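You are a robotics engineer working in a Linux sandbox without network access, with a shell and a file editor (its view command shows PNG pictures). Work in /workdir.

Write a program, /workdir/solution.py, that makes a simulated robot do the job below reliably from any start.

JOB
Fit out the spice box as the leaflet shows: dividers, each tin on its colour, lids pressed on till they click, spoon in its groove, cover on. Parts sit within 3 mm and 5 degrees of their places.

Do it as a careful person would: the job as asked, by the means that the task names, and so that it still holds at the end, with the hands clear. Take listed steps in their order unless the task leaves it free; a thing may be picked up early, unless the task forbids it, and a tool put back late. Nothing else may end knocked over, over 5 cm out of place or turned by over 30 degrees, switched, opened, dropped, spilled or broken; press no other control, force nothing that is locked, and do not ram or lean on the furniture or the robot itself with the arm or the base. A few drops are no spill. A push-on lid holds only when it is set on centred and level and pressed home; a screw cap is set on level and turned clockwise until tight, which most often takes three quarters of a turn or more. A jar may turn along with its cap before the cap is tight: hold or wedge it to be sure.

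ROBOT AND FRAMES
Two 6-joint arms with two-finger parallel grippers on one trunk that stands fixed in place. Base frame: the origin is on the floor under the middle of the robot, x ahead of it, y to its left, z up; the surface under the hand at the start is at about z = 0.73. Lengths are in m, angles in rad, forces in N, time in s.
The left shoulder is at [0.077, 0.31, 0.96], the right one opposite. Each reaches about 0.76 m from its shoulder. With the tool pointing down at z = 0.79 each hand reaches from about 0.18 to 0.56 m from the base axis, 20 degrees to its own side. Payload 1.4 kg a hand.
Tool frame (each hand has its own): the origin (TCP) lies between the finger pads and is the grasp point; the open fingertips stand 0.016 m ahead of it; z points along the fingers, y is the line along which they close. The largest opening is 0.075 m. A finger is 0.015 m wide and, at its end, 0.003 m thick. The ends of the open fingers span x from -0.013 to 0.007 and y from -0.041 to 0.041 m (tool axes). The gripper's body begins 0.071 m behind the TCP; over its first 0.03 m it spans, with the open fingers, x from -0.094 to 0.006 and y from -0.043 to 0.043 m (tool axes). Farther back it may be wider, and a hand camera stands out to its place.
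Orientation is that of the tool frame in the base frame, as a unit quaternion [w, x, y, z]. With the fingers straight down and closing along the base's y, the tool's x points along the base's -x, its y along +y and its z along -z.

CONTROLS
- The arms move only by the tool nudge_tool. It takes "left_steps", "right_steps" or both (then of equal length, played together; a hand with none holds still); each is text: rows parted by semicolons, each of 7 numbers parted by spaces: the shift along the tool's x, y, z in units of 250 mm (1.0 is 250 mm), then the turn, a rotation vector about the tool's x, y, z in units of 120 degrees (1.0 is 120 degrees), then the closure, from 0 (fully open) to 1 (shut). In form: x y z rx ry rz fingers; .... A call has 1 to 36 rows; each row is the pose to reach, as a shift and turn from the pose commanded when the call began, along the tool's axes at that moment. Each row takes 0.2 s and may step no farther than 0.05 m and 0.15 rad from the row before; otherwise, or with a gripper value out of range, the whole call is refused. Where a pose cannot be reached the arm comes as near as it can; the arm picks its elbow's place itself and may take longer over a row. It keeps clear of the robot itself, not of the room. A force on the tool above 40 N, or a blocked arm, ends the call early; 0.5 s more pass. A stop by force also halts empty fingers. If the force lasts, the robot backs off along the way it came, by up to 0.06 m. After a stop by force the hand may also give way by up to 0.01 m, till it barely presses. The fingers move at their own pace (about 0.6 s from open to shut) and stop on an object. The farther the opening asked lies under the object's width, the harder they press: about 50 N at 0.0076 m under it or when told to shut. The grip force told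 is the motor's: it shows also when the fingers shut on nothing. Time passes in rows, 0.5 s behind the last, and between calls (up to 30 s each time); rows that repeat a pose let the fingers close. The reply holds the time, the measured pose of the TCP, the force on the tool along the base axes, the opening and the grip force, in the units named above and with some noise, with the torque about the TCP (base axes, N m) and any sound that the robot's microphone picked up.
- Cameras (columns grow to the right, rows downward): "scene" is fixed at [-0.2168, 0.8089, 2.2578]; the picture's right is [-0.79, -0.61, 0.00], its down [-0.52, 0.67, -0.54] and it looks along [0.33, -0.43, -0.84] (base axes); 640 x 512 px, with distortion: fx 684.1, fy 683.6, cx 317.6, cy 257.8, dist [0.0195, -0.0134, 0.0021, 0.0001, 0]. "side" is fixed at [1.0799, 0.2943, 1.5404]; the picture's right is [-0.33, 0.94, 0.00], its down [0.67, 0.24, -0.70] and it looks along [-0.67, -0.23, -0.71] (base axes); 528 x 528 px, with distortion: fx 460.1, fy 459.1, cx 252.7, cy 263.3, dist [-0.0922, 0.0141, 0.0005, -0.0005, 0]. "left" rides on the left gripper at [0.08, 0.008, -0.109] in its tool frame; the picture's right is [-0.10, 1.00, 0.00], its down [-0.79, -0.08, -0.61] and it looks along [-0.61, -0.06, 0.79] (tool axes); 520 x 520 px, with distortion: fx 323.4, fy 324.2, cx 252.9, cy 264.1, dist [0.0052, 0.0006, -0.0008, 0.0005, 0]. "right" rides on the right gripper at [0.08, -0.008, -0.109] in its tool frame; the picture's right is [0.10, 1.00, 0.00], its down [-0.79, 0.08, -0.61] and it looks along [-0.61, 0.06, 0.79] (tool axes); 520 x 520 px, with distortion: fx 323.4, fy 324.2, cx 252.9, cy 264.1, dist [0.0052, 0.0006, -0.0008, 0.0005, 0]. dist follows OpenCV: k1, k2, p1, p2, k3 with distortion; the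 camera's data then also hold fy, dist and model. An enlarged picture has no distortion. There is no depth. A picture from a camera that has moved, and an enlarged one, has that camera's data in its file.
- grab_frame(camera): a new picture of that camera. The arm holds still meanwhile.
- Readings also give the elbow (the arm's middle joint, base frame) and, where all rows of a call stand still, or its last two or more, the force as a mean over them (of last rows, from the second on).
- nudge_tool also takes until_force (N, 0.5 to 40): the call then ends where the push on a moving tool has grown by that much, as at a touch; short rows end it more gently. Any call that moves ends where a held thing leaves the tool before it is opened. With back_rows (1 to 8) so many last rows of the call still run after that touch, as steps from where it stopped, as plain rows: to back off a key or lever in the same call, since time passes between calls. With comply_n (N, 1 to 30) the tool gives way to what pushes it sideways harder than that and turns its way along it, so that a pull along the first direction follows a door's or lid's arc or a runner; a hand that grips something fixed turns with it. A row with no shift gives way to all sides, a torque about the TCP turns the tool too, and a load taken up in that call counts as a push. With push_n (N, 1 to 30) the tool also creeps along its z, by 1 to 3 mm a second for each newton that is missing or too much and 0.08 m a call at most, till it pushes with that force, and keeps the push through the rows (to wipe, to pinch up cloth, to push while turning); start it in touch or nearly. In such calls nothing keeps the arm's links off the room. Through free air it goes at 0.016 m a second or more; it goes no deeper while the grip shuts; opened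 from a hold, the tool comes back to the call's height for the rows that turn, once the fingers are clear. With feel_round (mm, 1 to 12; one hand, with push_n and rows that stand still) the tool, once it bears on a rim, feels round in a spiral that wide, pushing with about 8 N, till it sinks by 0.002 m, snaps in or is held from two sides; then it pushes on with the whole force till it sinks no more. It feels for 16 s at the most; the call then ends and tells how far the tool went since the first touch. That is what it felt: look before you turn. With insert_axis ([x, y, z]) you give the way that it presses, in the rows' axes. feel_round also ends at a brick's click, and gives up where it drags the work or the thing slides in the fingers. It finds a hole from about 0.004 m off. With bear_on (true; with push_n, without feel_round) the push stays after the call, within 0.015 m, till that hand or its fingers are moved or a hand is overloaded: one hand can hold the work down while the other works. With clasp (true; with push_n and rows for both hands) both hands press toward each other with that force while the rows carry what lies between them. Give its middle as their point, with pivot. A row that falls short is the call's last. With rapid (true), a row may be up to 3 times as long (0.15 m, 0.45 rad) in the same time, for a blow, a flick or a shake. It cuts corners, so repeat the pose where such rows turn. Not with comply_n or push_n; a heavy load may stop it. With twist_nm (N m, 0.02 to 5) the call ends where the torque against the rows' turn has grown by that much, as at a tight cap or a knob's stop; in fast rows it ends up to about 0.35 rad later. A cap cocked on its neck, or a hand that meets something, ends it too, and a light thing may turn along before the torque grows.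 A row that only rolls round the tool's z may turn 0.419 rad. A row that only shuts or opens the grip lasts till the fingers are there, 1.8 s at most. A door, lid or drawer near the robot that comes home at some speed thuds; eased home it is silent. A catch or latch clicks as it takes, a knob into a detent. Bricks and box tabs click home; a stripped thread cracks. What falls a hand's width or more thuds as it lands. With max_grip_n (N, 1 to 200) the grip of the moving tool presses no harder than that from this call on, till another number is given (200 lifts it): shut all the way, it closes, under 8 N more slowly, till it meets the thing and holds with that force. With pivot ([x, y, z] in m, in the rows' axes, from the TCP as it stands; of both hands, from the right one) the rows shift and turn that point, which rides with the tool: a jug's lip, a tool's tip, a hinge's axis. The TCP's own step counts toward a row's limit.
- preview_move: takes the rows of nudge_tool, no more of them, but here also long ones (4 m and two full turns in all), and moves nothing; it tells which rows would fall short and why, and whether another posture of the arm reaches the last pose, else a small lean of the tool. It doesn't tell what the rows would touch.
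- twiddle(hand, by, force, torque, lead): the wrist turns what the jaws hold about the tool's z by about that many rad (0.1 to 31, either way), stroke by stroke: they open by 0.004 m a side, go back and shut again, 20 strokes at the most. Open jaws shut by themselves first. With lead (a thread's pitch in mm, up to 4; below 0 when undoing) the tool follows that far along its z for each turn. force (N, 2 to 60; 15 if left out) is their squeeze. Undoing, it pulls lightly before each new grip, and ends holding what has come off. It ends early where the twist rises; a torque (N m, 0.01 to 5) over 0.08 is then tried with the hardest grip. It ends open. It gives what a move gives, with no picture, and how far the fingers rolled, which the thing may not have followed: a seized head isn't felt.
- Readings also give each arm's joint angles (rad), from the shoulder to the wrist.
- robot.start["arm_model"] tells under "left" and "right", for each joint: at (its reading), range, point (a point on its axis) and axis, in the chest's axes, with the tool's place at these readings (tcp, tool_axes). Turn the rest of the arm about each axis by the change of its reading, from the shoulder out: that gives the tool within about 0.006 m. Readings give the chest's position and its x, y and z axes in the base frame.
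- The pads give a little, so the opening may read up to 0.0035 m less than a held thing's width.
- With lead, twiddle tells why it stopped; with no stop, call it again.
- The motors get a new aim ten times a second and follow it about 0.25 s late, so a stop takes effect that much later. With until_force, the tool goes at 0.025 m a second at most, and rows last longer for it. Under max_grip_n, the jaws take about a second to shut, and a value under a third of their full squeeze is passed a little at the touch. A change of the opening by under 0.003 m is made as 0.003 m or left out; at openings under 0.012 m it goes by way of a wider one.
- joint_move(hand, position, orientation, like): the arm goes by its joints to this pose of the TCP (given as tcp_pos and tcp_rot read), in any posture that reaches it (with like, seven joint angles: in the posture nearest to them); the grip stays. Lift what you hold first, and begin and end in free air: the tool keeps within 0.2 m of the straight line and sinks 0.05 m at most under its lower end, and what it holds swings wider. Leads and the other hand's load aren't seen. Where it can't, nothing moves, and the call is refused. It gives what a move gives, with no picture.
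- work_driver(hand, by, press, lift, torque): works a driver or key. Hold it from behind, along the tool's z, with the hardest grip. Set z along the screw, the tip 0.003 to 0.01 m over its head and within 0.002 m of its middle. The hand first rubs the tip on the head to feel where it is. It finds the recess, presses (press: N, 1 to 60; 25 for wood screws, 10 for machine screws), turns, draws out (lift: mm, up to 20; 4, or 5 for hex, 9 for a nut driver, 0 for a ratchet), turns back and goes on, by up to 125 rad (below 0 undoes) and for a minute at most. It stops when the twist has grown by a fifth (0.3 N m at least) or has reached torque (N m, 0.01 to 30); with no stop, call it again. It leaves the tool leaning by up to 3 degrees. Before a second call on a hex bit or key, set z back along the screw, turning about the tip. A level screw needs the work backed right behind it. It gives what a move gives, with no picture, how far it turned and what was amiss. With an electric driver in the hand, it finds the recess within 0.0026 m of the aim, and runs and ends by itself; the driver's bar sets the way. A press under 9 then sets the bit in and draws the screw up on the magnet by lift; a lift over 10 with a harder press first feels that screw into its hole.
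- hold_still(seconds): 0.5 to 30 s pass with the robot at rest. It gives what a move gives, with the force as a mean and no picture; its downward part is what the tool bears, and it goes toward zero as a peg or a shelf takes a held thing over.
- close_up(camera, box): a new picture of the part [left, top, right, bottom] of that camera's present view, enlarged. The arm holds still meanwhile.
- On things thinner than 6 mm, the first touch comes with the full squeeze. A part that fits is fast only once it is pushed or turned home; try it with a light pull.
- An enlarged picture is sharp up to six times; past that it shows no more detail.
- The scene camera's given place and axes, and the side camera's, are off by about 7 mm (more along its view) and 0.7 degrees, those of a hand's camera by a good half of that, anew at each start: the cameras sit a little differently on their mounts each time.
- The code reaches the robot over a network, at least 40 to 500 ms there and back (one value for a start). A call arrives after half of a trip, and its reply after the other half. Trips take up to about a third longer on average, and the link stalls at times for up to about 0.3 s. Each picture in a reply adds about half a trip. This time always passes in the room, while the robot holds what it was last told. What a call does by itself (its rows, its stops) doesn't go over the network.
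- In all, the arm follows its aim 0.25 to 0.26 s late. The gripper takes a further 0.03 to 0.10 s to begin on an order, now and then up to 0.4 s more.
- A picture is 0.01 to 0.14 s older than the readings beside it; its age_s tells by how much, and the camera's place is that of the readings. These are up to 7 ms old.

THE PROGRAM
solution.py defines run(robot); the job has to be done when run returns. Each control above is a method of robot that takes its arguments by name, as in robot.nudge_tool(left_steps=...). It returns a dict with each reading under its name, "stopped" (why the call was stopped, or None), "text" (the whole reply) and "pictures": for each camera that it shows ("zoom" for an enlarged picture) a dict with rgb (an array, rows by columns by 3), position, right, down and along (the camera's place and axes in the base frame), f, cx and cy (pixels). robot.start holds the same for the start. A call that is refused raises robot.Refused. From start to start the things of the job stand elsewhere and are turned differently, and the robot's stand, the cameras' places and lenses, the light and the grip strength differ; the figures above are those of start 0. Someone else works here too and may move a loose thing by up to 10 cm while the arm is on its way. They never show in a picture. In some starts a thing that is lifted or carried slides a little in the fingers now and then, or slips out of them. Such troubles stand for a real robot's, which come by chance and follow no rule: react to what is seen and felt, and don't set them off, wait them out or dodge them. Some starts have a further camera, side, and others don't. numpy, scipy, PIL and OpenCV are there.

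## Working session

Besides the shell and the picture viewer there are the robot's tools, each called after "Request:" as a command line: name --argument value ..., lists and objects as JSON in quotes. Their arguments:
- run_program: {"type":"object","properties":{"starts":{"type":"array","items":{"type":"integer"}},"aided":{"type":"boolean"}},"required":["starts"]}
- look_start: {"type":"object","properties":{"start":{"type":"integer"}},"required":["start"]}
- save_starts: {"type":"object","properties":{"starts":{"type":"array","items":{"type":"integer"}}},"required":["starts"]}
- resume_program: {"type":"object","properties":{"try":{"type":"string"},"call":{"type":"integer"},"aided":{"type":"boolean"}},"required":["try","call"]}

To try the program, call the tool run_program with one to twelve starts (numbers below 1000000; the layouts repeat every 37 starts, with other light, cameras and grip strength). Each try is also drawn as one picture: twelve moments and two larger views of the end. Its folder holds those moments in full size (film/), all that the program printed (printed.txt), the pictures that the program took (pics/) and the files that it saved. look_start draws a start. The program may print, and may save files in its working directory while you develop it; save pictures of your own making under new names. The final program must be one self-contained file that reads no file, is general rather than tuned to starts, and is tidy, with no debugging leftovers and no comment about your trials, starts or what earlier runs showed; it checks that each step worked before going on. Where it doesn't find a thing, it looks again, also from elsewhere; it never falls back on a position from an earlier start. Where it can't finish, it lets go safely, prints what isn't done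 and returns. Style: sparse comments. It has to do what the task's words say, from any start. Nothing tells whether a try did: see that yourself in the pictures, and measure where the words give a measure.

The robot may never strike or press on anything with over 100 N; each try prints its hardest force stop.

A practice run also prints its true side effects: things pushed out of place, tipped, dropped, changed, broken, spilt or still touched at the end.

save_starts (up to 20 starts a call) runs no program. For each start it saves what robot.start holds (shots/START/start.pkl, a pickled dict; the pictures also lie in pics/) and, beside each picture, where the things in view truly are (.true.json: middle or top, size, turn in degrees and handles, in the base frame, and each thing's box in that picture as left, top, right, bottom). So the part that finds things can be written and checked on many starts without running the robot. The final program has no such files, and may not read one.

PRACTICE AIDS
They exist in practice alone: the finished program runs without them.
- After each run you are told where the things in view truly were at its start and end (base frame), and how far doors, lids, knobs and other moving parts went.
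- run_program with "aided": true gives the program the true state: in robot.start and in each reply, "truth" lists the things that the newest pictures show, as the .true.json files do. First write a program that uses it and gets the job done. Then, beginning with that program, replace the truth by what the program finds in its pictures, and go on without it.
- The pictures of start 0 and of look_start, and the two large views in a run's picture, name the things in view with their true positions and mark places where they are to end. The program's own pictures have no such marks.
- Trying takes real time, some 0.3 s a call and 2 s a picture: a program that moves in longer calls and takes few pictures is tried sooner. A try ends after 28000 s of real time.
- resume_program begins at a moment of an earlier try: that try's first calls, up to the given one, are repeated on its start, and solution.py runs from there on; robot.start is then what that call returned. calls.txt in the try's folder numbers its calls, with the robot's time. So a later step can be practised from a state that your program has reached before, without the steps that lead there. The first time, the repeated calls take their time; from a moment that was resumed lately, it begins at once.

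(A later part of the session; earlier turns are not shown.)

```bash
cd /workdir && cat src/arm.py src/things.py
```

```text
from kin import *  #dev
from shapes import *  #dev

OPEN = 0.075
ROW = np.array([0.25] * 3 + [np.radians(120)] * 3)
MASSES = np.array([0, 1.4, 0.98, 0.46, 0.35, 0.7])
# Errors of an arm: six joint zeros, the give of four joints under load, and the place and tilt of its foot.
ERROR_MEAN = np.r_[np.radians([0, 0.26, -0.77, 0.3, 0, 0, 0.05, 0.13, 0.54, 1]), 0.002, -0.001, -0.0027, 0, -0.0145]
ERROR_SPREAD = np.r_[np.radians([0.5, 0.25, 0.3, 2.5, 2, 2.5, 0.02, 0.07, 0.1, 0.2]), 0.012, 0.004, 0.002, 0.004, 0.006]
# How far each joint may rest from its aim, held by friction.
PLAY = np.radians([0.15, 0.25, 0.3, 0.48, 0.5, 0.53])

# How far each joint gives under a torque, per N m.
GIVE = np.radians([0.15, 0.22, 0.32, 6.0, 6.4, 5.7])


class Trouble(Exception):
    pass


class Missing(Trouble):
    def __init__(self, thing):
        super().__init__(f"the {thing.name} is not where it was")
        self.thing = thing


def raised(T, height):
    return frame(UP * height) @ T


class Link:
    """The robot, with its latest readings."""

    def __init__(self, robot):
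        self.robot, self.last, self.sounds = robot, robot.start, ""

    def call(self, control, **arguments):
        try:
            reply = getattr(self.robot, control)(**arguments)
        except self.robot.Refused as refusal:
            raise Trouble(f"{control} was refused: {refusal}")
        if "left_tcp_pos" in reply:
            self.last = reply
        self.sounds += str(reply.get("heard") or "")
        return reply


class Arm:
    """One arm. Poses are true poses of the TCP unless they are called told."""

    def __init__(self, link, name):
        self.link, self.name = link, name
        self.chain = Chain(link.last, name)
        self.mount = MOUNT[name]
        self.errors = ERROR_MEAN.copy()
        self.aim, self.unsure = self.told(), False
        self.lens, self.skew, self.holding = None, np.eye(4), 0
        self.closure = float(np.clip(1 - self.reading("opening") / OPEN, 0, 1))

    def reading(self, what):
        return self.link.last[f"{self.name}_{what}"]

    def told(self):
        return frame(self.reading("tcp_pos"), from_quat(self.reading("tcp_rot")))

    def sensitivity(self, told):
        """The tool's shift and turn, in base axes, for each of the arm's errors."""
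        q = self.chain.joints(told)
        P, A, T = self.chain.axes(q)
        centres = np.array([P[0], (P[1] + P[2]) / 2, (P[2] + P[3]) / 2, (P[3] + P[4]) / 2, P[5],
                            apply(T, [-0.03, 0, -0.11])])
        torque = [A[i] @ np.cross(MASSES[i:] @ (centres[i:] - P[i]), -9.81 * UP) for i in range(1, 5)]
        J = np.vstack([np.cross(A, T[:3, 3] - P).T, A.T])
        tilt = np.vstack([np.cross(np.eye(3)[:2], T[:3, 3] - P[0]).T, np.eye(3)[:, :2]])
        return q, np.hstack([J, J[:, 1:5] * torque, np.eye(6)[:, :3], tilt]), np.array(torque)

    def true(self, told):
        q, _, torque = self.sensitivity(told)
        e, foot = self.errors, frame(self.chain.point[0])
        bent = q + e[:6] + np.r_[0, e[6:10] * torque, 0]
        mounting = self.skew @ foot @ twist(np.r_[e[10:], 0]) @ inv(foot)
        return mounting @ self.chain.fk(bent) @ inv(self.chain.fk(q)) @ told

    def order(self, T):
        told = T
        for _ in range(3):
            told = told @ inv(self.true(told)) @ T
        return told

    def pose(self):
        return self.true(self.told())

    def posture(self, T):
        foot = frame(self.chain.point[0])
        return self.chain.joints(foot @ inv(foot @ twist(np.r_[self.errors[10:], 0])) @ T)

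    def slack(self, T):
        q = self.posture(T)
        return min(self.chain.slack(q - self.errors[:6]), self.chain.slack(q) + 0.05)

    def reaches(self, T, margin=0.06):
        return self.slack(T) > margin

    def within_reach(self, T):
        """T, drawn in toward the shoulder or pushed out as far as it takes to reach it."""
        out = np.r_[unit(T[:2, 3] - self.chain.base), 0]
        for shift in np.r_[0, np.outer(np.arange(0.005, 0.2, 0.005), [-1, 1]).ravel()]:
            if self.reaches(frame(out * shift) @ T):
                return frame(out * shift) @ T
        return None

    def nearest(self, T):
        T = self.within_reach(T)
        if T is None:
            raise Trouble(f"a pose is out of the {self.name} arm's reach")
        return T

    def route(self, A, B, step=0.035):
        """Poses from A to B that turn about the vertical as far as they can, so that a load stays upright."""
        w, _, _, z = to_quat(B[:3, :3] @ A[:3, :3].T)
        turn = wrap(2 * np.arctan2(z, w))
        for turn in (turn, turn - 2 * np.pi * np.sign(turn)):
            rest = rotvec(A[:3, :3].T @ rot(-UP * turn) @ B[:3, :3])
            n = int(max(np.linalg.norm(B[:3, 3] - A[:3, 3]) / step, (abs(turn) + np.linalg.norm(rest)) / 0.13)) + 1
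            path = [frame(A[:3, 3] + (B[:3, 3] - A[:3, 3]) * s, rot(UP * turn * s) @ A[:3, :3] @ rot(rest * s))
                    for s in np.arange(1, n) / n]
            path = [T if self.reaches(T, 0.02) else self.within_reach(T) for T in path]
            if all(T is not None for T in path):
                return path + [B]
        raise Trouble(f"the {self.name} arm finds no way")

    def send(self, aims):
        """Play told poses as rows."""
        rows = [self.aim]
        for T in aims:
            d = untwist(inv(rows[-1]) @ T)
            n = int(max(np.linalg.norm(d[:3]) / 0.045, np.linalg.norm(d[3:]) / 0.145)) + 1
            rows += [rows[-1] @ twist(d * k / n) for k in range(1, n + 1)]
        for first in range(1, len(rows), 36):
            part = rows[first:first + 36]
            text = "; ".join(" ".join(f"{v:.5f}" for v in [*untwist(inv(self.aim) @ T) / ROW, self.closure])
                             for T in part)
            reply = self.link.call("nudge_tool", **{f"{self.name}_steps": text})
            self.aim, short = part[-1], reply["stopped"] or "out of reach" in reply["text"]
            if short:
                __import__("devkit").note("SHORT", reply["text"].split("\n")[0][:200])  #dev
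                self.aim, self.unsure = self.told(), True
            if self.reading("opening") < self.holding:
                raise Trouble(f"the {self.name} hand has lost its hold")
            if reply["stopped"]:
                raise Trouble(reply["stopped"])
            if short:
                return

    def follow(self, path):
        self.send([self.order(T) for T in path])

    def move(self, T, step=0.035, rest=2):
        self.follow(self.route(self.true(self.aim), T, step) + [T] * rest)

    def sync(self):
        """In free air, give the aim anew where a stop or a push has left it unknown."""
        if self.unsure:
            self.link.call("joint_move", hand=self.name, position=self.aim[:3, 3].tolist(),
                           orientation=to_quat(self.aim[:3, :3]), like=self.reading("joint angles"))
            self.unsure = False

    def shaken(self, aims, sizes):
        """Told poses with every joint swung to and fro by so many times its play."""
        swing = PLAY * [1, 0.6, -0.6, 1, 1, 1]
        return [self.chain.fk(self.chain.joints(T) + swing * size * (-1) ** (k // 2))
                for k, (T, size) in enumerate(zip(aims, sizes))]

    def wrist_turns(self, point, shift, yaw=0.0):
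        """Turns of the three wrist joints that shift a point of the tool sideways and turn it about the vertical."""
        J = self.chain.jacobian(self.chain.joints(self.aim))
        J[:3] += np.cross(J[3:].T, self.aim[:3, :3] @ point).T
        return np.r_[0, 0, 0, np.linalg.solve(J[[0, 1, 5], 3:], np.r_[shift[:2], yaw])]

    def wiggle(self, aims, point, axes, sizes):
        """Go through told poses while the wrist sways a point along two level axes and about the vertical."""
        k = np.arange(1, len(aims) + 1)
        turns = np.array([self.wrist_turns(point, axes[:3, 0]), self.wrist_turns(point, axes[:3, 1]),
                          self.wrist_turns(point, 0 * UP, 1)])
        waves = np.sin(2 * np.pi * np.outer(k, [1 / 4.3, 1 / 8, 1 / 5.5])) * sizes @ turns
        fade = np.minimum((len(aims) - k) / 6, 1)
        self.send([self.chain.fk(self.chain.joints(T) + w * f) for T, w, f in zip(aims, waves, fade)])

    def line(self, shift, step):
        n = int(np.linalg.norm(shift) / step) + 1
        return [frame(shift * k / n) @ self.aim for k in range(1, n + 1)]

    def slide(self, shift, step=0.004):
        self.send(self.line(np.asarray(shift, float), step))

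    def lag(self, T):
        """T, moved out by as much as the hand trails inward on its way down."""
        return frame(0.0016 * np.r_[unit(T[:2, 3] - self.chain.base), 0]) @ T

    def descend(self, T, height):
        """Come down on T from this height, with the joints freed of their friction and their lag made up for."""
        top = self.nearest(raised(T, height))
        path = [self.order(P) for P in self.route(self.true(self.aim), top, 0.015)]
        path += self.shaken([path[-1]] * 9, np.linspace(2.5, 0, 9))
        self.send(path + [self.order(self.lag(P)) for P in self.route(top, T, 0.005)])

    def trim(self, T, point=(0, 0, 0), level=0.0007, upright=np.inf, tries=6):
        """Bring a point of the tool to where T has it: sideways by the light wrist joints, in height by the shoulder."""
        last = np.zeros(6)
        for attempt in range(tries + 1):
            now = self.pose()
            miss = np.r_[apply(T, point) - apply(now, point), rotvec(T[:3, :3] @ now[:3, :3].T)[2]]
            high = abs(miss[2]) > upright
            if attempt == tries or (np.hypot(*miss[:2]) < level and abs(miss[3]) < 6 * level and not high):
                return miss
            q, aim = np.array(self.reading("joint angles"))[JOINTS], self.chain.joints(self.aim)
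            J = self.chain.jacobian(q)
            J[:3] += np.cross(J[3:].T, now[:3, :3] @ point).T
            rows, joints = ([0, 1, 2, 3], [1, 3, 4, 5]) if high else ([0, 1, 3], [3, 4, 5])
            turn = np.zeros(6)
            turn[joints] = np.clip(np.linalg.solve(J[[0, 1, 2, 5]][np.ix_(rows, joints)], miss[rows]), -0.03, 0.03)
            way = np.sign(turn) * (np.abs(turn) > 0.001)
            ahead = np.where(way == last, np.clip(way * (aim - q), 0.8 * PLAY, 2 * PLAY), 0.8 * PLAY)
            goal, last = np.where(way != 0, q + turn + way * ahead, aim), np.where(way != 0, way, last)
            self.send([self.chain.fk(aim + (goal - aim) * s) for s in (0.6, 1)])

    def pressing(self, aim, point, force):
        """The aim that makes a point of the tool, at rest under this aim, press straight down with this force."""
        q = self.chain.joints(aim)
        J = self.chain.jacobian(q)
        return self.chain.fk(q - GIVE * force * (J[2] + np.cross(J[3:].T, aim[:3, :3] @ point)[:, 2]))

    def grip(self, opening):
        self.closure = float(np.clip(1 - opening / OPEN, 0, 1))
        self.send([self.aim] * 2)

    def look(self, box=None):
        if box is None:
            view = self.lens = View(self.link.call("grab_frame", camera=self.name)["pictures"][self.name])
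        else:
            view = View(self.link.call("close_up", camera=self.name, box=box)["pictures"]["zoom"])
        view.arm, view.opening = self, self.reading("opening")
        self.place(view)
        return view

    def zoom(self, P):
        """An enlarged picture of the points P."""
        uv = self.lens.pixels(apply(inv(self.pose() @ self.mount), P))
        half = np.clip(np.ptp(uv, axis=0).max() / 2 + 4, 44, 250)
        centre = np.clip((uv.min(0) + uv.max(0)) / 2, half, self.lens.w - half)
        return self.look([int(v) for v in (*(centre - half), *(centre + half))])

    def place(self, view):
        """Give a view its true pose and mark what the gripper hides."""
        view.tool = self.true(view.told @ inv(MOUNT[self.name]))
        view.T = view.tool @ self.mount
        view.blocked[:] = 0
        for part in gripper_parts(view.opening):
            view.block(apply(view.tool, part), 0.02)
from find import *  #dev

RESTING = [0.02, 0.02, 0.002, 0.004, 0.004, 0.3]
PLATE = ((-0.3, -0.45, 0.8), (0.15, 0.45, 0.89))


def turns(count, period=2 * np.pi):
    return np.arange(count) * period / count


# For each kind of thing that is not round: the turns at which to seek its pattern, and those that look alike in it.
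SWEEPS = {"box": (turns(60), [0]), "rack": (turns(24, np.pi), turns(2)), "spoon": (turns(90), turns(2)),
          "cover": (turns(24, np.pi), turns(2, np.pi))}
INSET = {"box": 0.02, "rack": 0.02, "cover": 0.02, "spoon": 0.0025}


class Thing:
    """Something on the table, with its pose T while that is known, and its seat in the box if it has one."""

    def __init__(self, kind, shape, pattern=None, radius=0.024, symmetry=24, seat=None, name=None):
        self.kind, self.name, self.shape, self.pattern = kind, name or kind, shape, pattern
        self.radius, self.symmetry, self.seat = radius, turns(symmetry), seat
        self.T = self.last = self.tin = None
        self.done, self.fast, self.tries, self.riders = False, False, 0, {}

    def put(self, T):
        self.T = T
        for rider, seat in self.riders.items():
            rider.put(None if T is None else T @ seat)

    def carry(self, rider, T):
        self.riders[rider] = inv(self.T) @ T
        rider.put(T)

    def load(self, *without):
        """This thing and all that it carries."""
        return [self] + [t for rider in self.riders if rider not in without for t in rider.load()]

    def outline(self, *without):
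        def parts(thing, T):
            return [(thing.shape, T)] + [p for r, seat in thing.riders.items() if r not in without for p in parts(r, T @ seat)]
        return Group(parts(self, np.eye(4)))


class World:
    """The things, where they stand, and the room that they leave."""

    def __init__(self):
        self.box = Thing("box", box_shape(), FRAME_PATTERN, 0.1, 1)
        self.rack = Thing("rack", rack_shape(), RACK_PATTERN, 0.055, 1)
        self.leaflet = Thing("leaflet", leaflet_shape(), LEAFLET_PATTERN, 0.2, 1)
        self.dividers = [Thing("divider", divider_shape(0.09, (-0.03, 0.03)), None, 0.09, 2, flat(0, 0), "long divider")]
        self.dividers += [Thing("divider", divider_shape(0.06), None, 0.06, 2, flat(x, 0, 0, np.pi / 2), "short divider")
                          for x in (0.03, -0.03)]
        self.tins = [Thing("tin", tin_shape(colour), tin_pattern(colour), seat=flat(*at), name=f"{colour} tin")
                     for colour, at in SPOTS.items()]
        for tin, colour in zip(self.tins, SPOTS):
            tin.colour = colour
        self.lids = [Thing("lid", lid_shape(), LID_PATTERN) for _ in SPOTS]
        self.spoon = Thing("spoon", spoon_shape(), SPOON_PATTERN, 0.054, 1, flat(0, -0.079, 0.012))
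        self.cover = Thing("cover", cover_shape(), COVER_PATTERN, 0.13, 2, flat(0, -0.01825, 0.02))
        self.rack.riders = {d: flat(0, y, 0.006) for d, y in zip(self.dividers, (0.034, 0, -0.034))}
        self.parts = [*self.dividers, *self.tins, *self.lids, self.spoon, self.cover]
        self.things = [self.box, self.leaflet, self.rack, *self.parts]
        self.wall = AREA[2]

    def todo(self):
        return [t for t in self.parts if not t.done]

    def take(self, thing):
        for t in self.things:
            t.riders.pop(thing, None)
        thing.put(None)

    def lose(self, thing):
        if thing.T is not None:
            thing.last = thing.T[:3, 3]
        self.take(thing)

    def stow(self, thing, T):
        """Note that a thing stands at T in the box; a lid that is fast has taken its tin along."""
        if thing.fast:
            self.box.carry(thing.tin, T @ flat(0, 0, -NECK))
        (thing.tin or self.box).carry(thing, T)

    def offset(self, thing):
        return inv(self.box.T @ thing.seat) @ thing.T

    def placed(self, thing):
        """Whether a thing stands near enough to its seat; the margin shrinks with the tries spent on it."""
        X = self.offset(thing)
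        turned = len(thing.symmetry) < 3 and abs(wrap(yaw_of(X), 2 * np.pi / len(thing.symmetry))) > 0.065
        return not turned and np.hypot(*X[:2, 3]) < min(0.0021 + 0.0001 * thing.tries, 0.0028)

    def others(self, *these):
        return [t for t in self.things if t.T is not None and t not in these]

    def scene(self, *without):
        return [(t.shape, t.T) for t in self.others(self.leaflet, *without)]

    def around(self, thing, T):
        """Shapes and poses of what may hide a thing at T."""
        return [(t.shape, t.T) for t in self.others(self.leaflet, thing.tin, *thing.load())
                if np.linalg.norm(t.T[:2, 3] - T[:2, 3]) < t.radius + thing.radius + 0.1]

    def distance(self, P, things):
        gap = np.full(len(P), 1.0)
        for t in things:
            near = np.linalg.norm(P[:, :2] - t.T[:2, 3], axis=1) < 1.5 * t.radius + 0.09
            if near.any():
                gap[near] = np.minimum(gap[near], t.shape.distance(apply(inv(t.T), P[near])))
        return gap

    def clearance(self, P, room, *ignored):
        """The least gap between points, less the room that each wants, and anything around."""
        plate = np.maximum(PLATE[0] - P, P - PLATE[1]).max(1)
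        fixed = np.minimum(np.minimum(P[:, 1] - self.wall - 0.01, plate), P[:, 2] - TABLE + 0.003)
        return float(np.min(np.minimum(fixed, self.distance(P, self.others(*ignored))) - room))

    def headroom(self, T):
        """The gap between a hand at T, with what it may hold, and the leaflet or the wall."""
        P = apply(T, np.vstack([hand_points(0.075)[0][::3], lattice((-0.025,) * 3, (0.025, 0.025, 0.04), 0.03)]))
        leaflet = [] if self.leaflet.T is None else [self.leaflet]
        return float(min(self.distance(P, leaflet).min(), P[:, 1].min() - self.wall))

    def best_views(self, thing, T, views, count):
        def worth(view):
            P = apply(T, thing.shape.rows[::4, 0])
            seen = view.clear(view.project(P)) & (apply(inv(view.T), P)[:, 2] > 0.03)
            return seen.mean() ** 2 * unit(view.T[:3, 3] - T[:3, 3])[2] / np.linalg.norm(view.T[:3, 3] - T[:3, 3])
        return [v for v in sorted(views, key=worth, reverse=True)[:count] if worth(v) > 0.05]

    def fit(self, thing, T, view, within=0.012, turn=0.08):
        """Fit a thing that stands on the table to one view."""
        sigma = np.array(RESTING)
        if len(thing.symmetry) > 2:
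            sigma[5], turn = 0.001, 0
        if thing is self.spoon:
            sigma[2:5] = 0.005, 0.1, 0.15
        return Fit([view], thing.outline(), T, sigma, self.around(thing, T), [within, within, 0, 0, 0, turn])

    def locate(self, thing, plan):
        """Find a thing in the plan's views; returns how sure that is, or 0 where it is not found."""
        solid = self.others(thing, self.spoon, *self.dividers)

        def taken(xy):
            P = np.column_stack([xy, np.full(len(xy), TABLE + 0.005)])
            return (self.distance(P, solid) < INSET.get(thing.kind, 0.012)) | (xy[:, 1] < self.wall)

        yaws, doubts = SWEEPS.get(thing.kind, ((0.0,), (0.0,)))
        sure, places = 0.0, plan.seek(thing.pattern, yaws, 3, taken=taken)
        for score, x, y, yaw in places:
            for doubt in doubts if score > max(0.42, 0.8 * places[0][0]) else ():
                T = flat(x, y, TABLE + FLOOR * (thing is self.box), yaw + doubt)
                fits = [self.fit(thing, T, view, 0.018, 0.12) for view in self.best_views(thing, T, plan.views, 2)]
                fits = [f for f in fits if f.count > 12]
                if fits and score * np.mean([f.support for f in fits]) > sure:
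                    sure, best = score * np.mean([f.support for f in fits]), max(fits, key=lambda f: f.support * f.count ** 0.5)
        if sure < 0.2:
            return 0.0
        thing.put(upright(best.T, thing is self.spoon))
        return sure

    def find_room(self, views):
        """Find the leaflet, and the wall where the table ends on the right."""
        plan = Plan(views, (*AREA[:1], 0.95, -0.7, 0.6), 0.008, 0.25)
        _, x, y, yaw = plan.seek(LEAFLET_PATTERN, np.linspace(-0.6, 0.6, 31))[0]
        self.leaflet.put(flat(x, y, TABLE, yaw))
        rows = (plan.xy[:, 0, 0] > 0.3) & (plan.xy[:, 0, 0] < 0.7)
        wood = np.percentile(plan.layer("table", 0.0)[rows], 70, axis=0) > 0.5
        self.wall = plan.xy[0, np.argmax(wood), 1]
```

```bash
cd /workdir && cat src/core.py src/kin.py src/grasps.py src/plan0.py src/calib.py
```

```text
import cv2
import numpy as np
from scipy.optimize import linear_sum_assignment
from scipy.spatial import cKDTree
from scipy.spatial.transform import Rotation

UP = np.array([0.0, 0.0, 1.0])


def unit(v):
    v = np.asarray(v, float)
    return v / (np.linalg.norm(v, axis=-1, keepdims=True) + 1e-12)


def wrap(a, period=2 * np.pi):
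    return (a + period / 2) % period - period / 2


def rot(w):
    return cv2.Rodrigues(np.asarray(w, float).reshape(3, 1))[0]


def rotvec(R):
    return Rotation.from_matrix(R).as_rotvec()


def frame(p=(0, 0, 0), R=None):
    T = np.eye(4)
    T[:3, 3] = p
    if R is not None:
        T[:3, :3] = R
    return T


def flat(x, y, z=0.0, yaw=0.0):
    return frame((x, y, z), rot(UP * yaw))


def inv(T):
    return frame(-T[:3, :3].T @ T[:3, 3], T[:3, :3].T)


def apply(T, P):
    return np.asarray(P, float) @ T[:3, :3].T + T[:3, 3]


def twist(d):
    return frame(d[:3], rot(d[3:]))


def untwist(T):
    return np.r_[T[:3, 3], rotvec(T[:3, :3])]


def yaw_of(T):
    return float(np.arctan2(T[1, 0], T[0, 0]))


def tilt_of(T):
    return float(np.arccos(np.clip(abs(T[2, 2]), 0, 1)))


def upright(T, pitched=False):
    """T without its tilt, or with no other tilt than that of its x axis."""
    return flat(*T[:3, 3], yaw_of(T)) @ frame(R=rot([0, -np.arcsin(T[2, 0]) * pitched, 0]))


def orthonormal(R):
    U, _, Vt = np.linalg.svd(R)
    return U @ Vt


def from_quat(q):
    return Rotation.from_quat([q[1], q[2], q[3], q[0]]).as_matrix()


def to_quat(R):
    x, y, z, w = Rotation.from_matrix(R).as_quat()
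    return [float(w), float(x), float(y), float(z)]


class View:
    """A picture with its lens and the camera's pose T in the base frame."""

    def __init__(self, pic):
        self.rgb = np.asarray(pic["rgb"])
        self.img = self.rgb.astype(np.float32)
        self.h, self.w = self.rgb.shape[:2]
        self.f = np.array([pic["f"], pic.get("fy", pic["f"])], float)
        self.c = np.array([pic["cx"], pic["cy"]], float)
        self.dist = np.array(pic.get("dist", np.zeros(5)), float)
        axes = np.column_stack([pic["right"], pic["down"], pic["along"]])
        self.told = frame(pic["position"], orthonormal(axes))
        self.T = self.told
        self.blocked = np.zeros((self.h, self.w), np.uint8)
        self.maps = None

    def pixels(self, Pc):
        """Pixels of points given in the camera's frame."""
        xy = Pc[..., :2] / np.maximum(Pc[..., 2:], 1e-4)
        if self.dist.any():
            k1, k2, p1, p2, k3 = self.dist
            x, y = xy[..., 0], xy[..., 1]
            r2 = np.minimum(x * x + y * y, 2.0)
            s = 1 + r2 * (k1 + r2 * (k2 + r2 * k3))
            xy = np.stack([x * s + 2 * p1 * x * y + p2 * (r2 + 2 * x * x),
                           y * s + p1 * (r2 + 2 * y * y) + 2 * p2 * x * y], -1)
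        return xy * self.f + self.c

    def project(self, P):
        return self.pixels(apply(inv(self.T), P))

    def bearings(self, uv):
        uv = np.asarray(uv, float)
        xy = (uv - self.c) / self.f
        for _ in range(6 if self.dist.any() else 0):
            xy = xy + (uv - self.pixels(np.concatenate([xy, np.ones_like(xy[..., :1])], -1))) / self.f
        return np.concatenate([xy, np.ones_like(xy[..., :1])], -1)

    def on_plane(self, uv, z):
        d = self.bearings(uv) @ self.T[:3, :3].T
        return self.T[:3, 3] + d * (z - self.T[2, 3]) / np.minimum(d[..., 2:], -1e-3)

    def clear(self, uv):
        """Which pixels lie in the picture and not behind the gripper."""
        u, v = np.clip(uv[..., 0], 0, self.w - 1).astype(int), np.clip(uv[..., 1], 0, self.h - 1).astype(int)
        return (u > 1) & (u < self.w - 3) & (v > 1) & (v < self.h - 3) & (self.blocked[v, u] == 0)

    def block(self, P, margin):
        """Mark the hull of these points as hidden."""
        hull = cv2.convexHull(np.clip(self.project(P), -1e4, 1e4).astype(np.int32))
        cv2.fillConvexPoly(self.blocked, hull, 1)
        cv2.polylines(self.blocked, [hull], True, 1, int(self.f[0] * margin))

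    def sample(self, uv, img=None):
        img = self.img if img is None else img
        uv = np.asarray(uv, np.float32)
        n = uv.size // 2
        grid = np.zeros((max(1, -(-n // 1024)) * 1024, 2), np.float32)
        grid[:n] = uv.reshape(-1, 2)
        out = cv2.remap(img, grid.reshape(-1, 1024, 2), None, cv2.INTER_LINEAR, borderMode=cv2.BORDER_REPLICATE)
        return out.reshape((-1,) + img.shape[2:])[:n].reshape(uv.shape[:-1] + img.shape[2:])
from core import *  #dev

MOUNT = {"left": twist([0.08, 0.00796, -0.11, -0.49665, -0.54731, 1.60136]),
         "right": twist([0.08, -0.00796, -0.11, -0.53415, -0.4831, 1.41528])}
JOINTS = [0, 1, 3, 4, 5, 6]
STRETCHED = np.array([0, np.pi / 2, 0, 0, np.pi / 2, 0])
DOWN = np.diag([-1.0, 1.0, -1.0])


def pointing(yaw, lean=0.0):
    """Tool axes with the camera looking toward yaw and the fingers leaning that way."""
    return rot(UP * yaw) @ rot([0, -lean, 0]) @ DOWN


class Chain:
    """One arm's kinematics as its motors know them."""

    def __init__(self, start, name):
        m = start["arm_model"][name]
        chest = np.round(start["chest position"], 3)
        self.at = np.array(m["at"])[JOINTS]
        self.range = np.array(m["range"])[JOINTS]
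        self.point = np.array(m["point"])[JOINTS] + chest
        self.axis = unit(np.array(m["axis"])[JOINTS])
        self.tip = frame(np.array(m["tcp"]) + chest, orthonormal(np.array(m["tool_axes"]).T))
        links = self.links(STRETCHED)
        self.point = np.array([apply(T, p) for T, p in zip(links, self.point)])
        self.axis = np.round([T[:3, :3] @ a for T, a in zip(links, self.axis)])
        tip = links[-1] @ self.tip
        self.tip, self.at = frame(tip[:3, 3], np.round(tip[:3, :3])), STRETCHED
        self.base = self.point[0, :2].copy()
        self.wrist = apply(inv(self.tip), [self.point[4, 0], self.point[5, 1], self.point[5, 2]])

    def links(self, q):
        T, out = np.eye(4), []
        for p, a, turn in zip(self.point, self.axis, q - self.at):
            R = rot(a * turn)
            T = T @ frame(p - R @ p, R)
            out.append(T)
        return out

    def fk(self, q):
        return self.links(q)[-1] @ self.tip

    def axes(self, q):
        links = self.links(q)
        return (np.array([apply(T, p) for T, p in zip(links, self.point)]),
                np.array([T[:3, :3] @ a for T, a in zip(links, self.axis)]), links[-1] @ self.tip)

    def jacobian(self, q):
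        P, A, T = self.axes(q)
        return np.vstack([np.cross(A, T[:3, 3] - P).T, A.T])

    def joints(self, T):
        P = self.point
        W = apply(T, self.wrist)
        az = np.arctan2(W[1] - P[0, 1], W[0] - P[0, 0])
        R = rot(-UP * az) @ T[:3, :3]
        pitch, side = np.arctan2(-R[2, 2], R[0, 2]), np.arcsin(np.clip(R[1, 2], -1, 1))
        hand = P[4, 0] - P[3, 0]
        x = np.hypot(*(W[:2] - P[0, :2])) - (P[1, 0] - P[0, 0]) - hand * np.cos(pitch)
        z = W[2] - P[1, 2] + hand * np.sin(pitch)
        a, fore = P[2, 0] - P[1, 0], P[3] - P[2]
        b = np.hypot(fore[0], fore[2])
        c = np.clip((x * x + z * z - a * a - b * b) / (2 * a * b), -1, 1)
        bend = np.arccos(c)
        upper = np.arctan2(-z, x) - np.arctan2(b * np.sin(bend), a + b * c)
        elbow = bend + np.arctan2(fore[2], fore[0])
        rest = (rot([0, pitch, 0]) @ rot(UP * side)).T @ R @ self.tip[:3, :3].T
        roll = np.arctan2(rest[2, 1], rest[1, 1])
        return STRETCHED + [az * self.axis[0, 2], upper, elbow, wrap(pitch - upper - elbow),
                            side * self.axis[4, 2], roll * self.axis[5, 0]]

    def slack(self, q):
        """How far the joints are from a limit, or the elbow from being straight."""
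        return min(*(q - self.range[:, 0]), *(self.range[:, 1] - q), self.bend(q) / 4)

    def bend(self, q):
        fore = self.point[3] - self.point[2]
        return q[2] - np.arctan2(fore[2], fore[0])
from arm import *  #dev
from things import *  #dev
from plan0 import *  #dev

LEANS = np.radians(np.arange(-25, 56, 5))


class Grasp:
    """The tool's pose in a thing's frame, with the fingertips' lowest corner at the height `foot`."""

    def __init__(self, x, foot, yaw, lean, width, wide, cost=0.0):
        R, pinch = pointing(yaw, lean), 0.0105
        height = foot + (0.0157 - pinch) * np.cos(lean) + 0.0055 * abs(np.sin(lean))
        self.T = frame([x, 0, height] - R @ [0, 0, pinch], R)
        self.lean, self.width, self.wide = lean, width, wide
        self.loose = width + 0.008
        self.cost = cost + 4 * lean ** 2 + 30 * max(abs(lean) - 0.45, 0) ** 2


def grasps_for(thing):
    if thing.kind == "divider":
        best = 0.072 - thing.radius
        return [Grasp(x, 0.004, 0, lean, 0.005, 0.019, 25 * abs(x - best) + 4 * lean ** 2) for lean in LEANS[1:-4]
                for x in best + np.arange(-0.05, 0.021, 0.01) if abs(x) < 0.7 * thing.radius]
    if thing.kind == "tin":
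        return [Grasp(0, 0.0305, 0, lean, 0.047, 0.066) for lean in LEANS]
    if thing.kind == "lid":
        return [Grasp(0, 0.0112, 0, lean, 0.0143, 0.032) for lean in LEANS]
    if thing.kind == "spoon":
        return [Grasp(x, 0, yaw, lean, 0.006, 0.022, 20 * abs(x - 0.005))
                for x in (-0.015, -0.005, 0.005, 0.015) for yaw in turns(2) for lean in LEANS[:-3]]
    return [Grasp(0, 0.0555, yaw, lean, 0.0224, 0.045, 4 * lean ** 2) for yaw in turns(18) for lean in LEANS[2:-4]]


def lookouts(world, arm, point):
    """Two poses from which an arm sees this point of the table from different sides."""
    bearing, found = np.arctan2(*(point[:2] - arm.chain.base)[::-1]), []
    for side in (0.45, -0.45):
        poses = [gazing(arm, point, pointing(bearing + side * share, lean), 0.33)
                 for lean in sorted(np.arange(-0.4, 0.8, 0.1), key=abs) for share in (1, 0.4)]
        found += [T for T in poses if T[2, 3] > TABLE + 0.14 and T[0, 3] > 0.22 and world.headroom(T) > 0.03
                  and strain(arm, T, 0) < 0.5][:1]
    return found


def strain(arm, T, care):
    """What speaks against the posture that holds the tool at T; infinite where it is out of reach."""
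    idle = PARK["right" if arm.name == "left" else "left"]
    if np.linalg.norm(apply(T, [[0, 0, 0], [0.08, 0, -0.11], [0, 0, -0.2]])[:, :2] - idle[:2], axis=1).min() < 0.2:
        return np.inf
    slack = arm.slack(T)
    if slack > 0.05:
        slack = min(slack, arm.slack(raised(T, 0.03)) + 0.02)
    if slack < 0.05:
        return np.inf
    q = arm.posture(T)
    stretch = 1 / np.sin(np.clip(arm.chain.bend(q), 0.3, np.pi / 2)) - 1
    return 30 * max(0.2 - slack, 0) ** 2 + 0.05 * q[5] ** 2 + care * stretch ** 2


def efforts(world, arm, thing, T, placing):
    """For each grasp of a thing at T: the least cost, and which of the thing's like poses has it."""
    stances, found = [T @ flat(0, 0, 0, yaw) for yaw in thing.symmetry], []
    for grasp in thing.grasps:
        P, room = hand_points(grasp.loose if placing else grasp.wide)
        best = (np.inf, None)
        for cost, k in sorted((strain(arm, S @ grasp.T, 2.0 if placing else 0.5), k) for k, S in enumerate(stances)):
            if cost >= best[0]:
                break
            gap = world.clearance(apply(stances[k] @ grasp.T, P), room, thing)
            cost += 150 * max(0.005 - gap, 0) if gap > 0.001 else np.inf
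            best = min(best, (cost, stances[k]), key=lambda b: b[0])
        found.append(best)
    return found


class Trip:
    """The cheapest way for one arm to carry a thing from one pose to another, given the efforts at both."""

    def __init__(self, arm, thing, picks, places):
        costs = [g.cost + a[0] + b[0] for g, a, b in zip(thing.grasps, picks, places)]
        k = int(np.argmin(costs))
        self.arm, self.thing, self.cost, self.grasp = arm, thing, costs[k], thing.grasps[k]
        self.source, self.target, self.final = picks[k][1], places[k][1], False

    def goal(self, height=0.0, offset=np.eye(4)):
        """The tool's pose that holds the thing so high over its seat."""
        return raised(self.box.T @ self.seat @ offset @ inv(self.held), height)
from arm import *  #dev

SURVEY = {"left": [(0.3, 0.1, 0.2), (0.3, 0.1, -0.15), (-0.4, -0.3, -0.15), (-0.4, -0.3, 0.3), (-0.9, -0.8, 0.1)],
          "right": [(0.2, -0.25, 0.3), (0.2, -0.1, -0.15), (0.8, 0.5, -0.15), (0.8, 0.3, 0.3), (0.8, 0.8, 0.25)]}
PARK = {"left": (0.27, 0.43, 1.0), "right": (0.29, -0.31, 1.0)}
WATCH = {"left": (0.29, 0.47, 1.05), "right": (0.28, -0.28, 1.05)}
SEARCH = [(0.33, 0.42), (0.52, 0.42), (0.3, 0.15), (0.5, 0.15), (0.3, -0.08), (0.55, -0.08), (0.3, -0.3), (0.58, -0.3)]


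def survey_pose(arm, bearing, yaw, lean):
    r = 0.29 + 0.2 * lean
    return frame(np.r_[arm.chain.base + r * np.array([np.cos(bearing), np.sin(bearing)]), 0.97], pointing(yaw, lean))


def park_pose(arm):
    return frame(PARK[arm.name], pointing(0, 0.1))


def watch_pose(arm, point):
    eye = np.array(WATCH[arm.name])
    way = point - eye
    R = pointing(np.arctan2(way[1], way[0]), np.arctan2(np.hypot(*way[:2]), -way[2]) - 0.32)
    return frame(eye - R @ arm.mount[:3, 3], R)


def gazing(arm, point, R, distance, row=130):
    """The tool's pose with these axes from which its camera has the point in the given row."""
    ray = R @ arm.mount[:3, :3] @ unit([0, (row - 264) / 324, 1])
    return frame(point - distance * ray - R @ arm.mount[:3, 3], R)


def calibration_poses(arm, centre, count):
    """Poses that see the box and together tell the most about the arm's errors."""
    rng = np.random.default_rng(0)
    bearing = np.arctan2(*(centre[:2] - arm.chain.base)[::-1])
    poses = []
    for yaw, lean, side, distance in rng.uniform([-1.7, -0.25, -0.5, 0.25], [1.7, 0.55, 0.5, 0.36], (1500, 4)):
        T = gazing(arm, centre, pointing(bearing + yaw, lean) @ rot([side, 0, 0]), distance)
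        steep = (T @ arm.mount)[2, 3] - centre[2] > 0.72 * distance
        if steep and T[2, 3] > TABLE + 0.14 and 0.27 < T[0, 3] < centre[0] + 0.02 and arm.reaches(T, 0.12):
            poses.append(T)
    rows = [arm.sensitivity(T)[1] * ERROR_SPREAD / np.repeat([0.0007, 0.002], 3)[:, None] for T in poses[:120]]
    info, chosen = np.eye(len(ERROR_SPREAD)), []
    for _ in range(count):
        best = int(np.argmax([np.linalg.slogdet(info + J.T @ J)[1] for J in rows]))
        J = rows.pop(best)
        info += J.T @ J
        chosen.append(poses.pop(best))
    return sorted(chosen, key=lambda T: arm.chain.joints(T)[5])
from arm import *  #dev
from find import *  #dev

BOX = box_shape()
LEVEL = [0, 1, 5]


def find_mount(arm, views):
    """Set where the camera sits on the gripper, from the outline of the open fingers."""
    for view in views:
        view.T, view.blocked[:] = MOUNT[arm.name], 0
        view.blocked[355:] = 1
    fit = Fit(views, finger_shape(views[0].opening), np.eye(4), [0.004] * 3 + [0.004] * 3,
              search=[0.013, 0.009, 0.013, 0, 0, 0])
    if fit.support > 0.5:
        arm.mount = inv(fit.T) @ MOUNT[arm.name]
    for view in views:
        arm.place(view)
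    return fit.support


def sight_box(view, area=AREA):
    """The empty box in one view of an arm whose errors may still be unknown."""
    score, x, y, yaw = Plan([view], area, 0.006).seek(BOX_PATTERN, np.arange(60) * np.pi / 30)[0]
    if score < 0.4:
        return None
    fit = Fit([view], BOX, flat(x, y, TABLE + FLOOR, yaw), [0.02] * 3 + [0.05] * 3,
              reach=(0.012, 0.008, 0.005, 0.003, 0.002, 0.0015))
    return fit if fit.support > 0.6 and fit.count > 120 else None


def calibrate(arms, sightings, box):
    """Fit the arms' errors and the box's place so that all sightings agree; returns the box and their misses."""
    n = len(ERROR_SPREAD)
    prior = np.r_[np.tile(ERROR_SPREAD, len(arms)) ** -2, 0, 0, 0]
    noise = np.diag(np.repeat([0.0008, 0.0021], 3) ** 2)
    for _ in range(4):
        H = np.diag(prior)
        pull = -prior * np.concatenate([arm.errors - ERROR_MEAN for arm in arms] + [np.zeros(3)])
        misses = []
        for view, seen, info in sightings:
            arm, told = view.arm, view.told @ inv(MOUNT[view.arm.name])
            tool = arm.true(told)
            miss = untwist(inv(box) @ tool @ arm.mount @ seen)
            S = arm.sensitivity(told)[1]
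            S[:3] += np.cross(S[3:].T, box[:3, 3] - tool[:3, 3]).T
            J = np.hstack([np.kron(np.eye(2), box[:3, :3].T) @ S * (a is arm) for a in arms] + [-np.eye(6)[:, LEVEL]])
            W = np.linalg.inv(np.linalg.inv(info) + noise)
            W /= max(1, miss @ W @ miss / 25) ** 0.5
            H += J.T @ W @ J
            pull -= J.T @ W @ miss
            misses.append(miss)
        step = np.linalg.solve(H, pull)
        for i, arm in enumerate(arms):
            arm.errors += step[i * n:(i + 1) * n]
        box = box @ flat(step[-3], step[-2], 0, step[-1])
    return box, np.array(misses)
```

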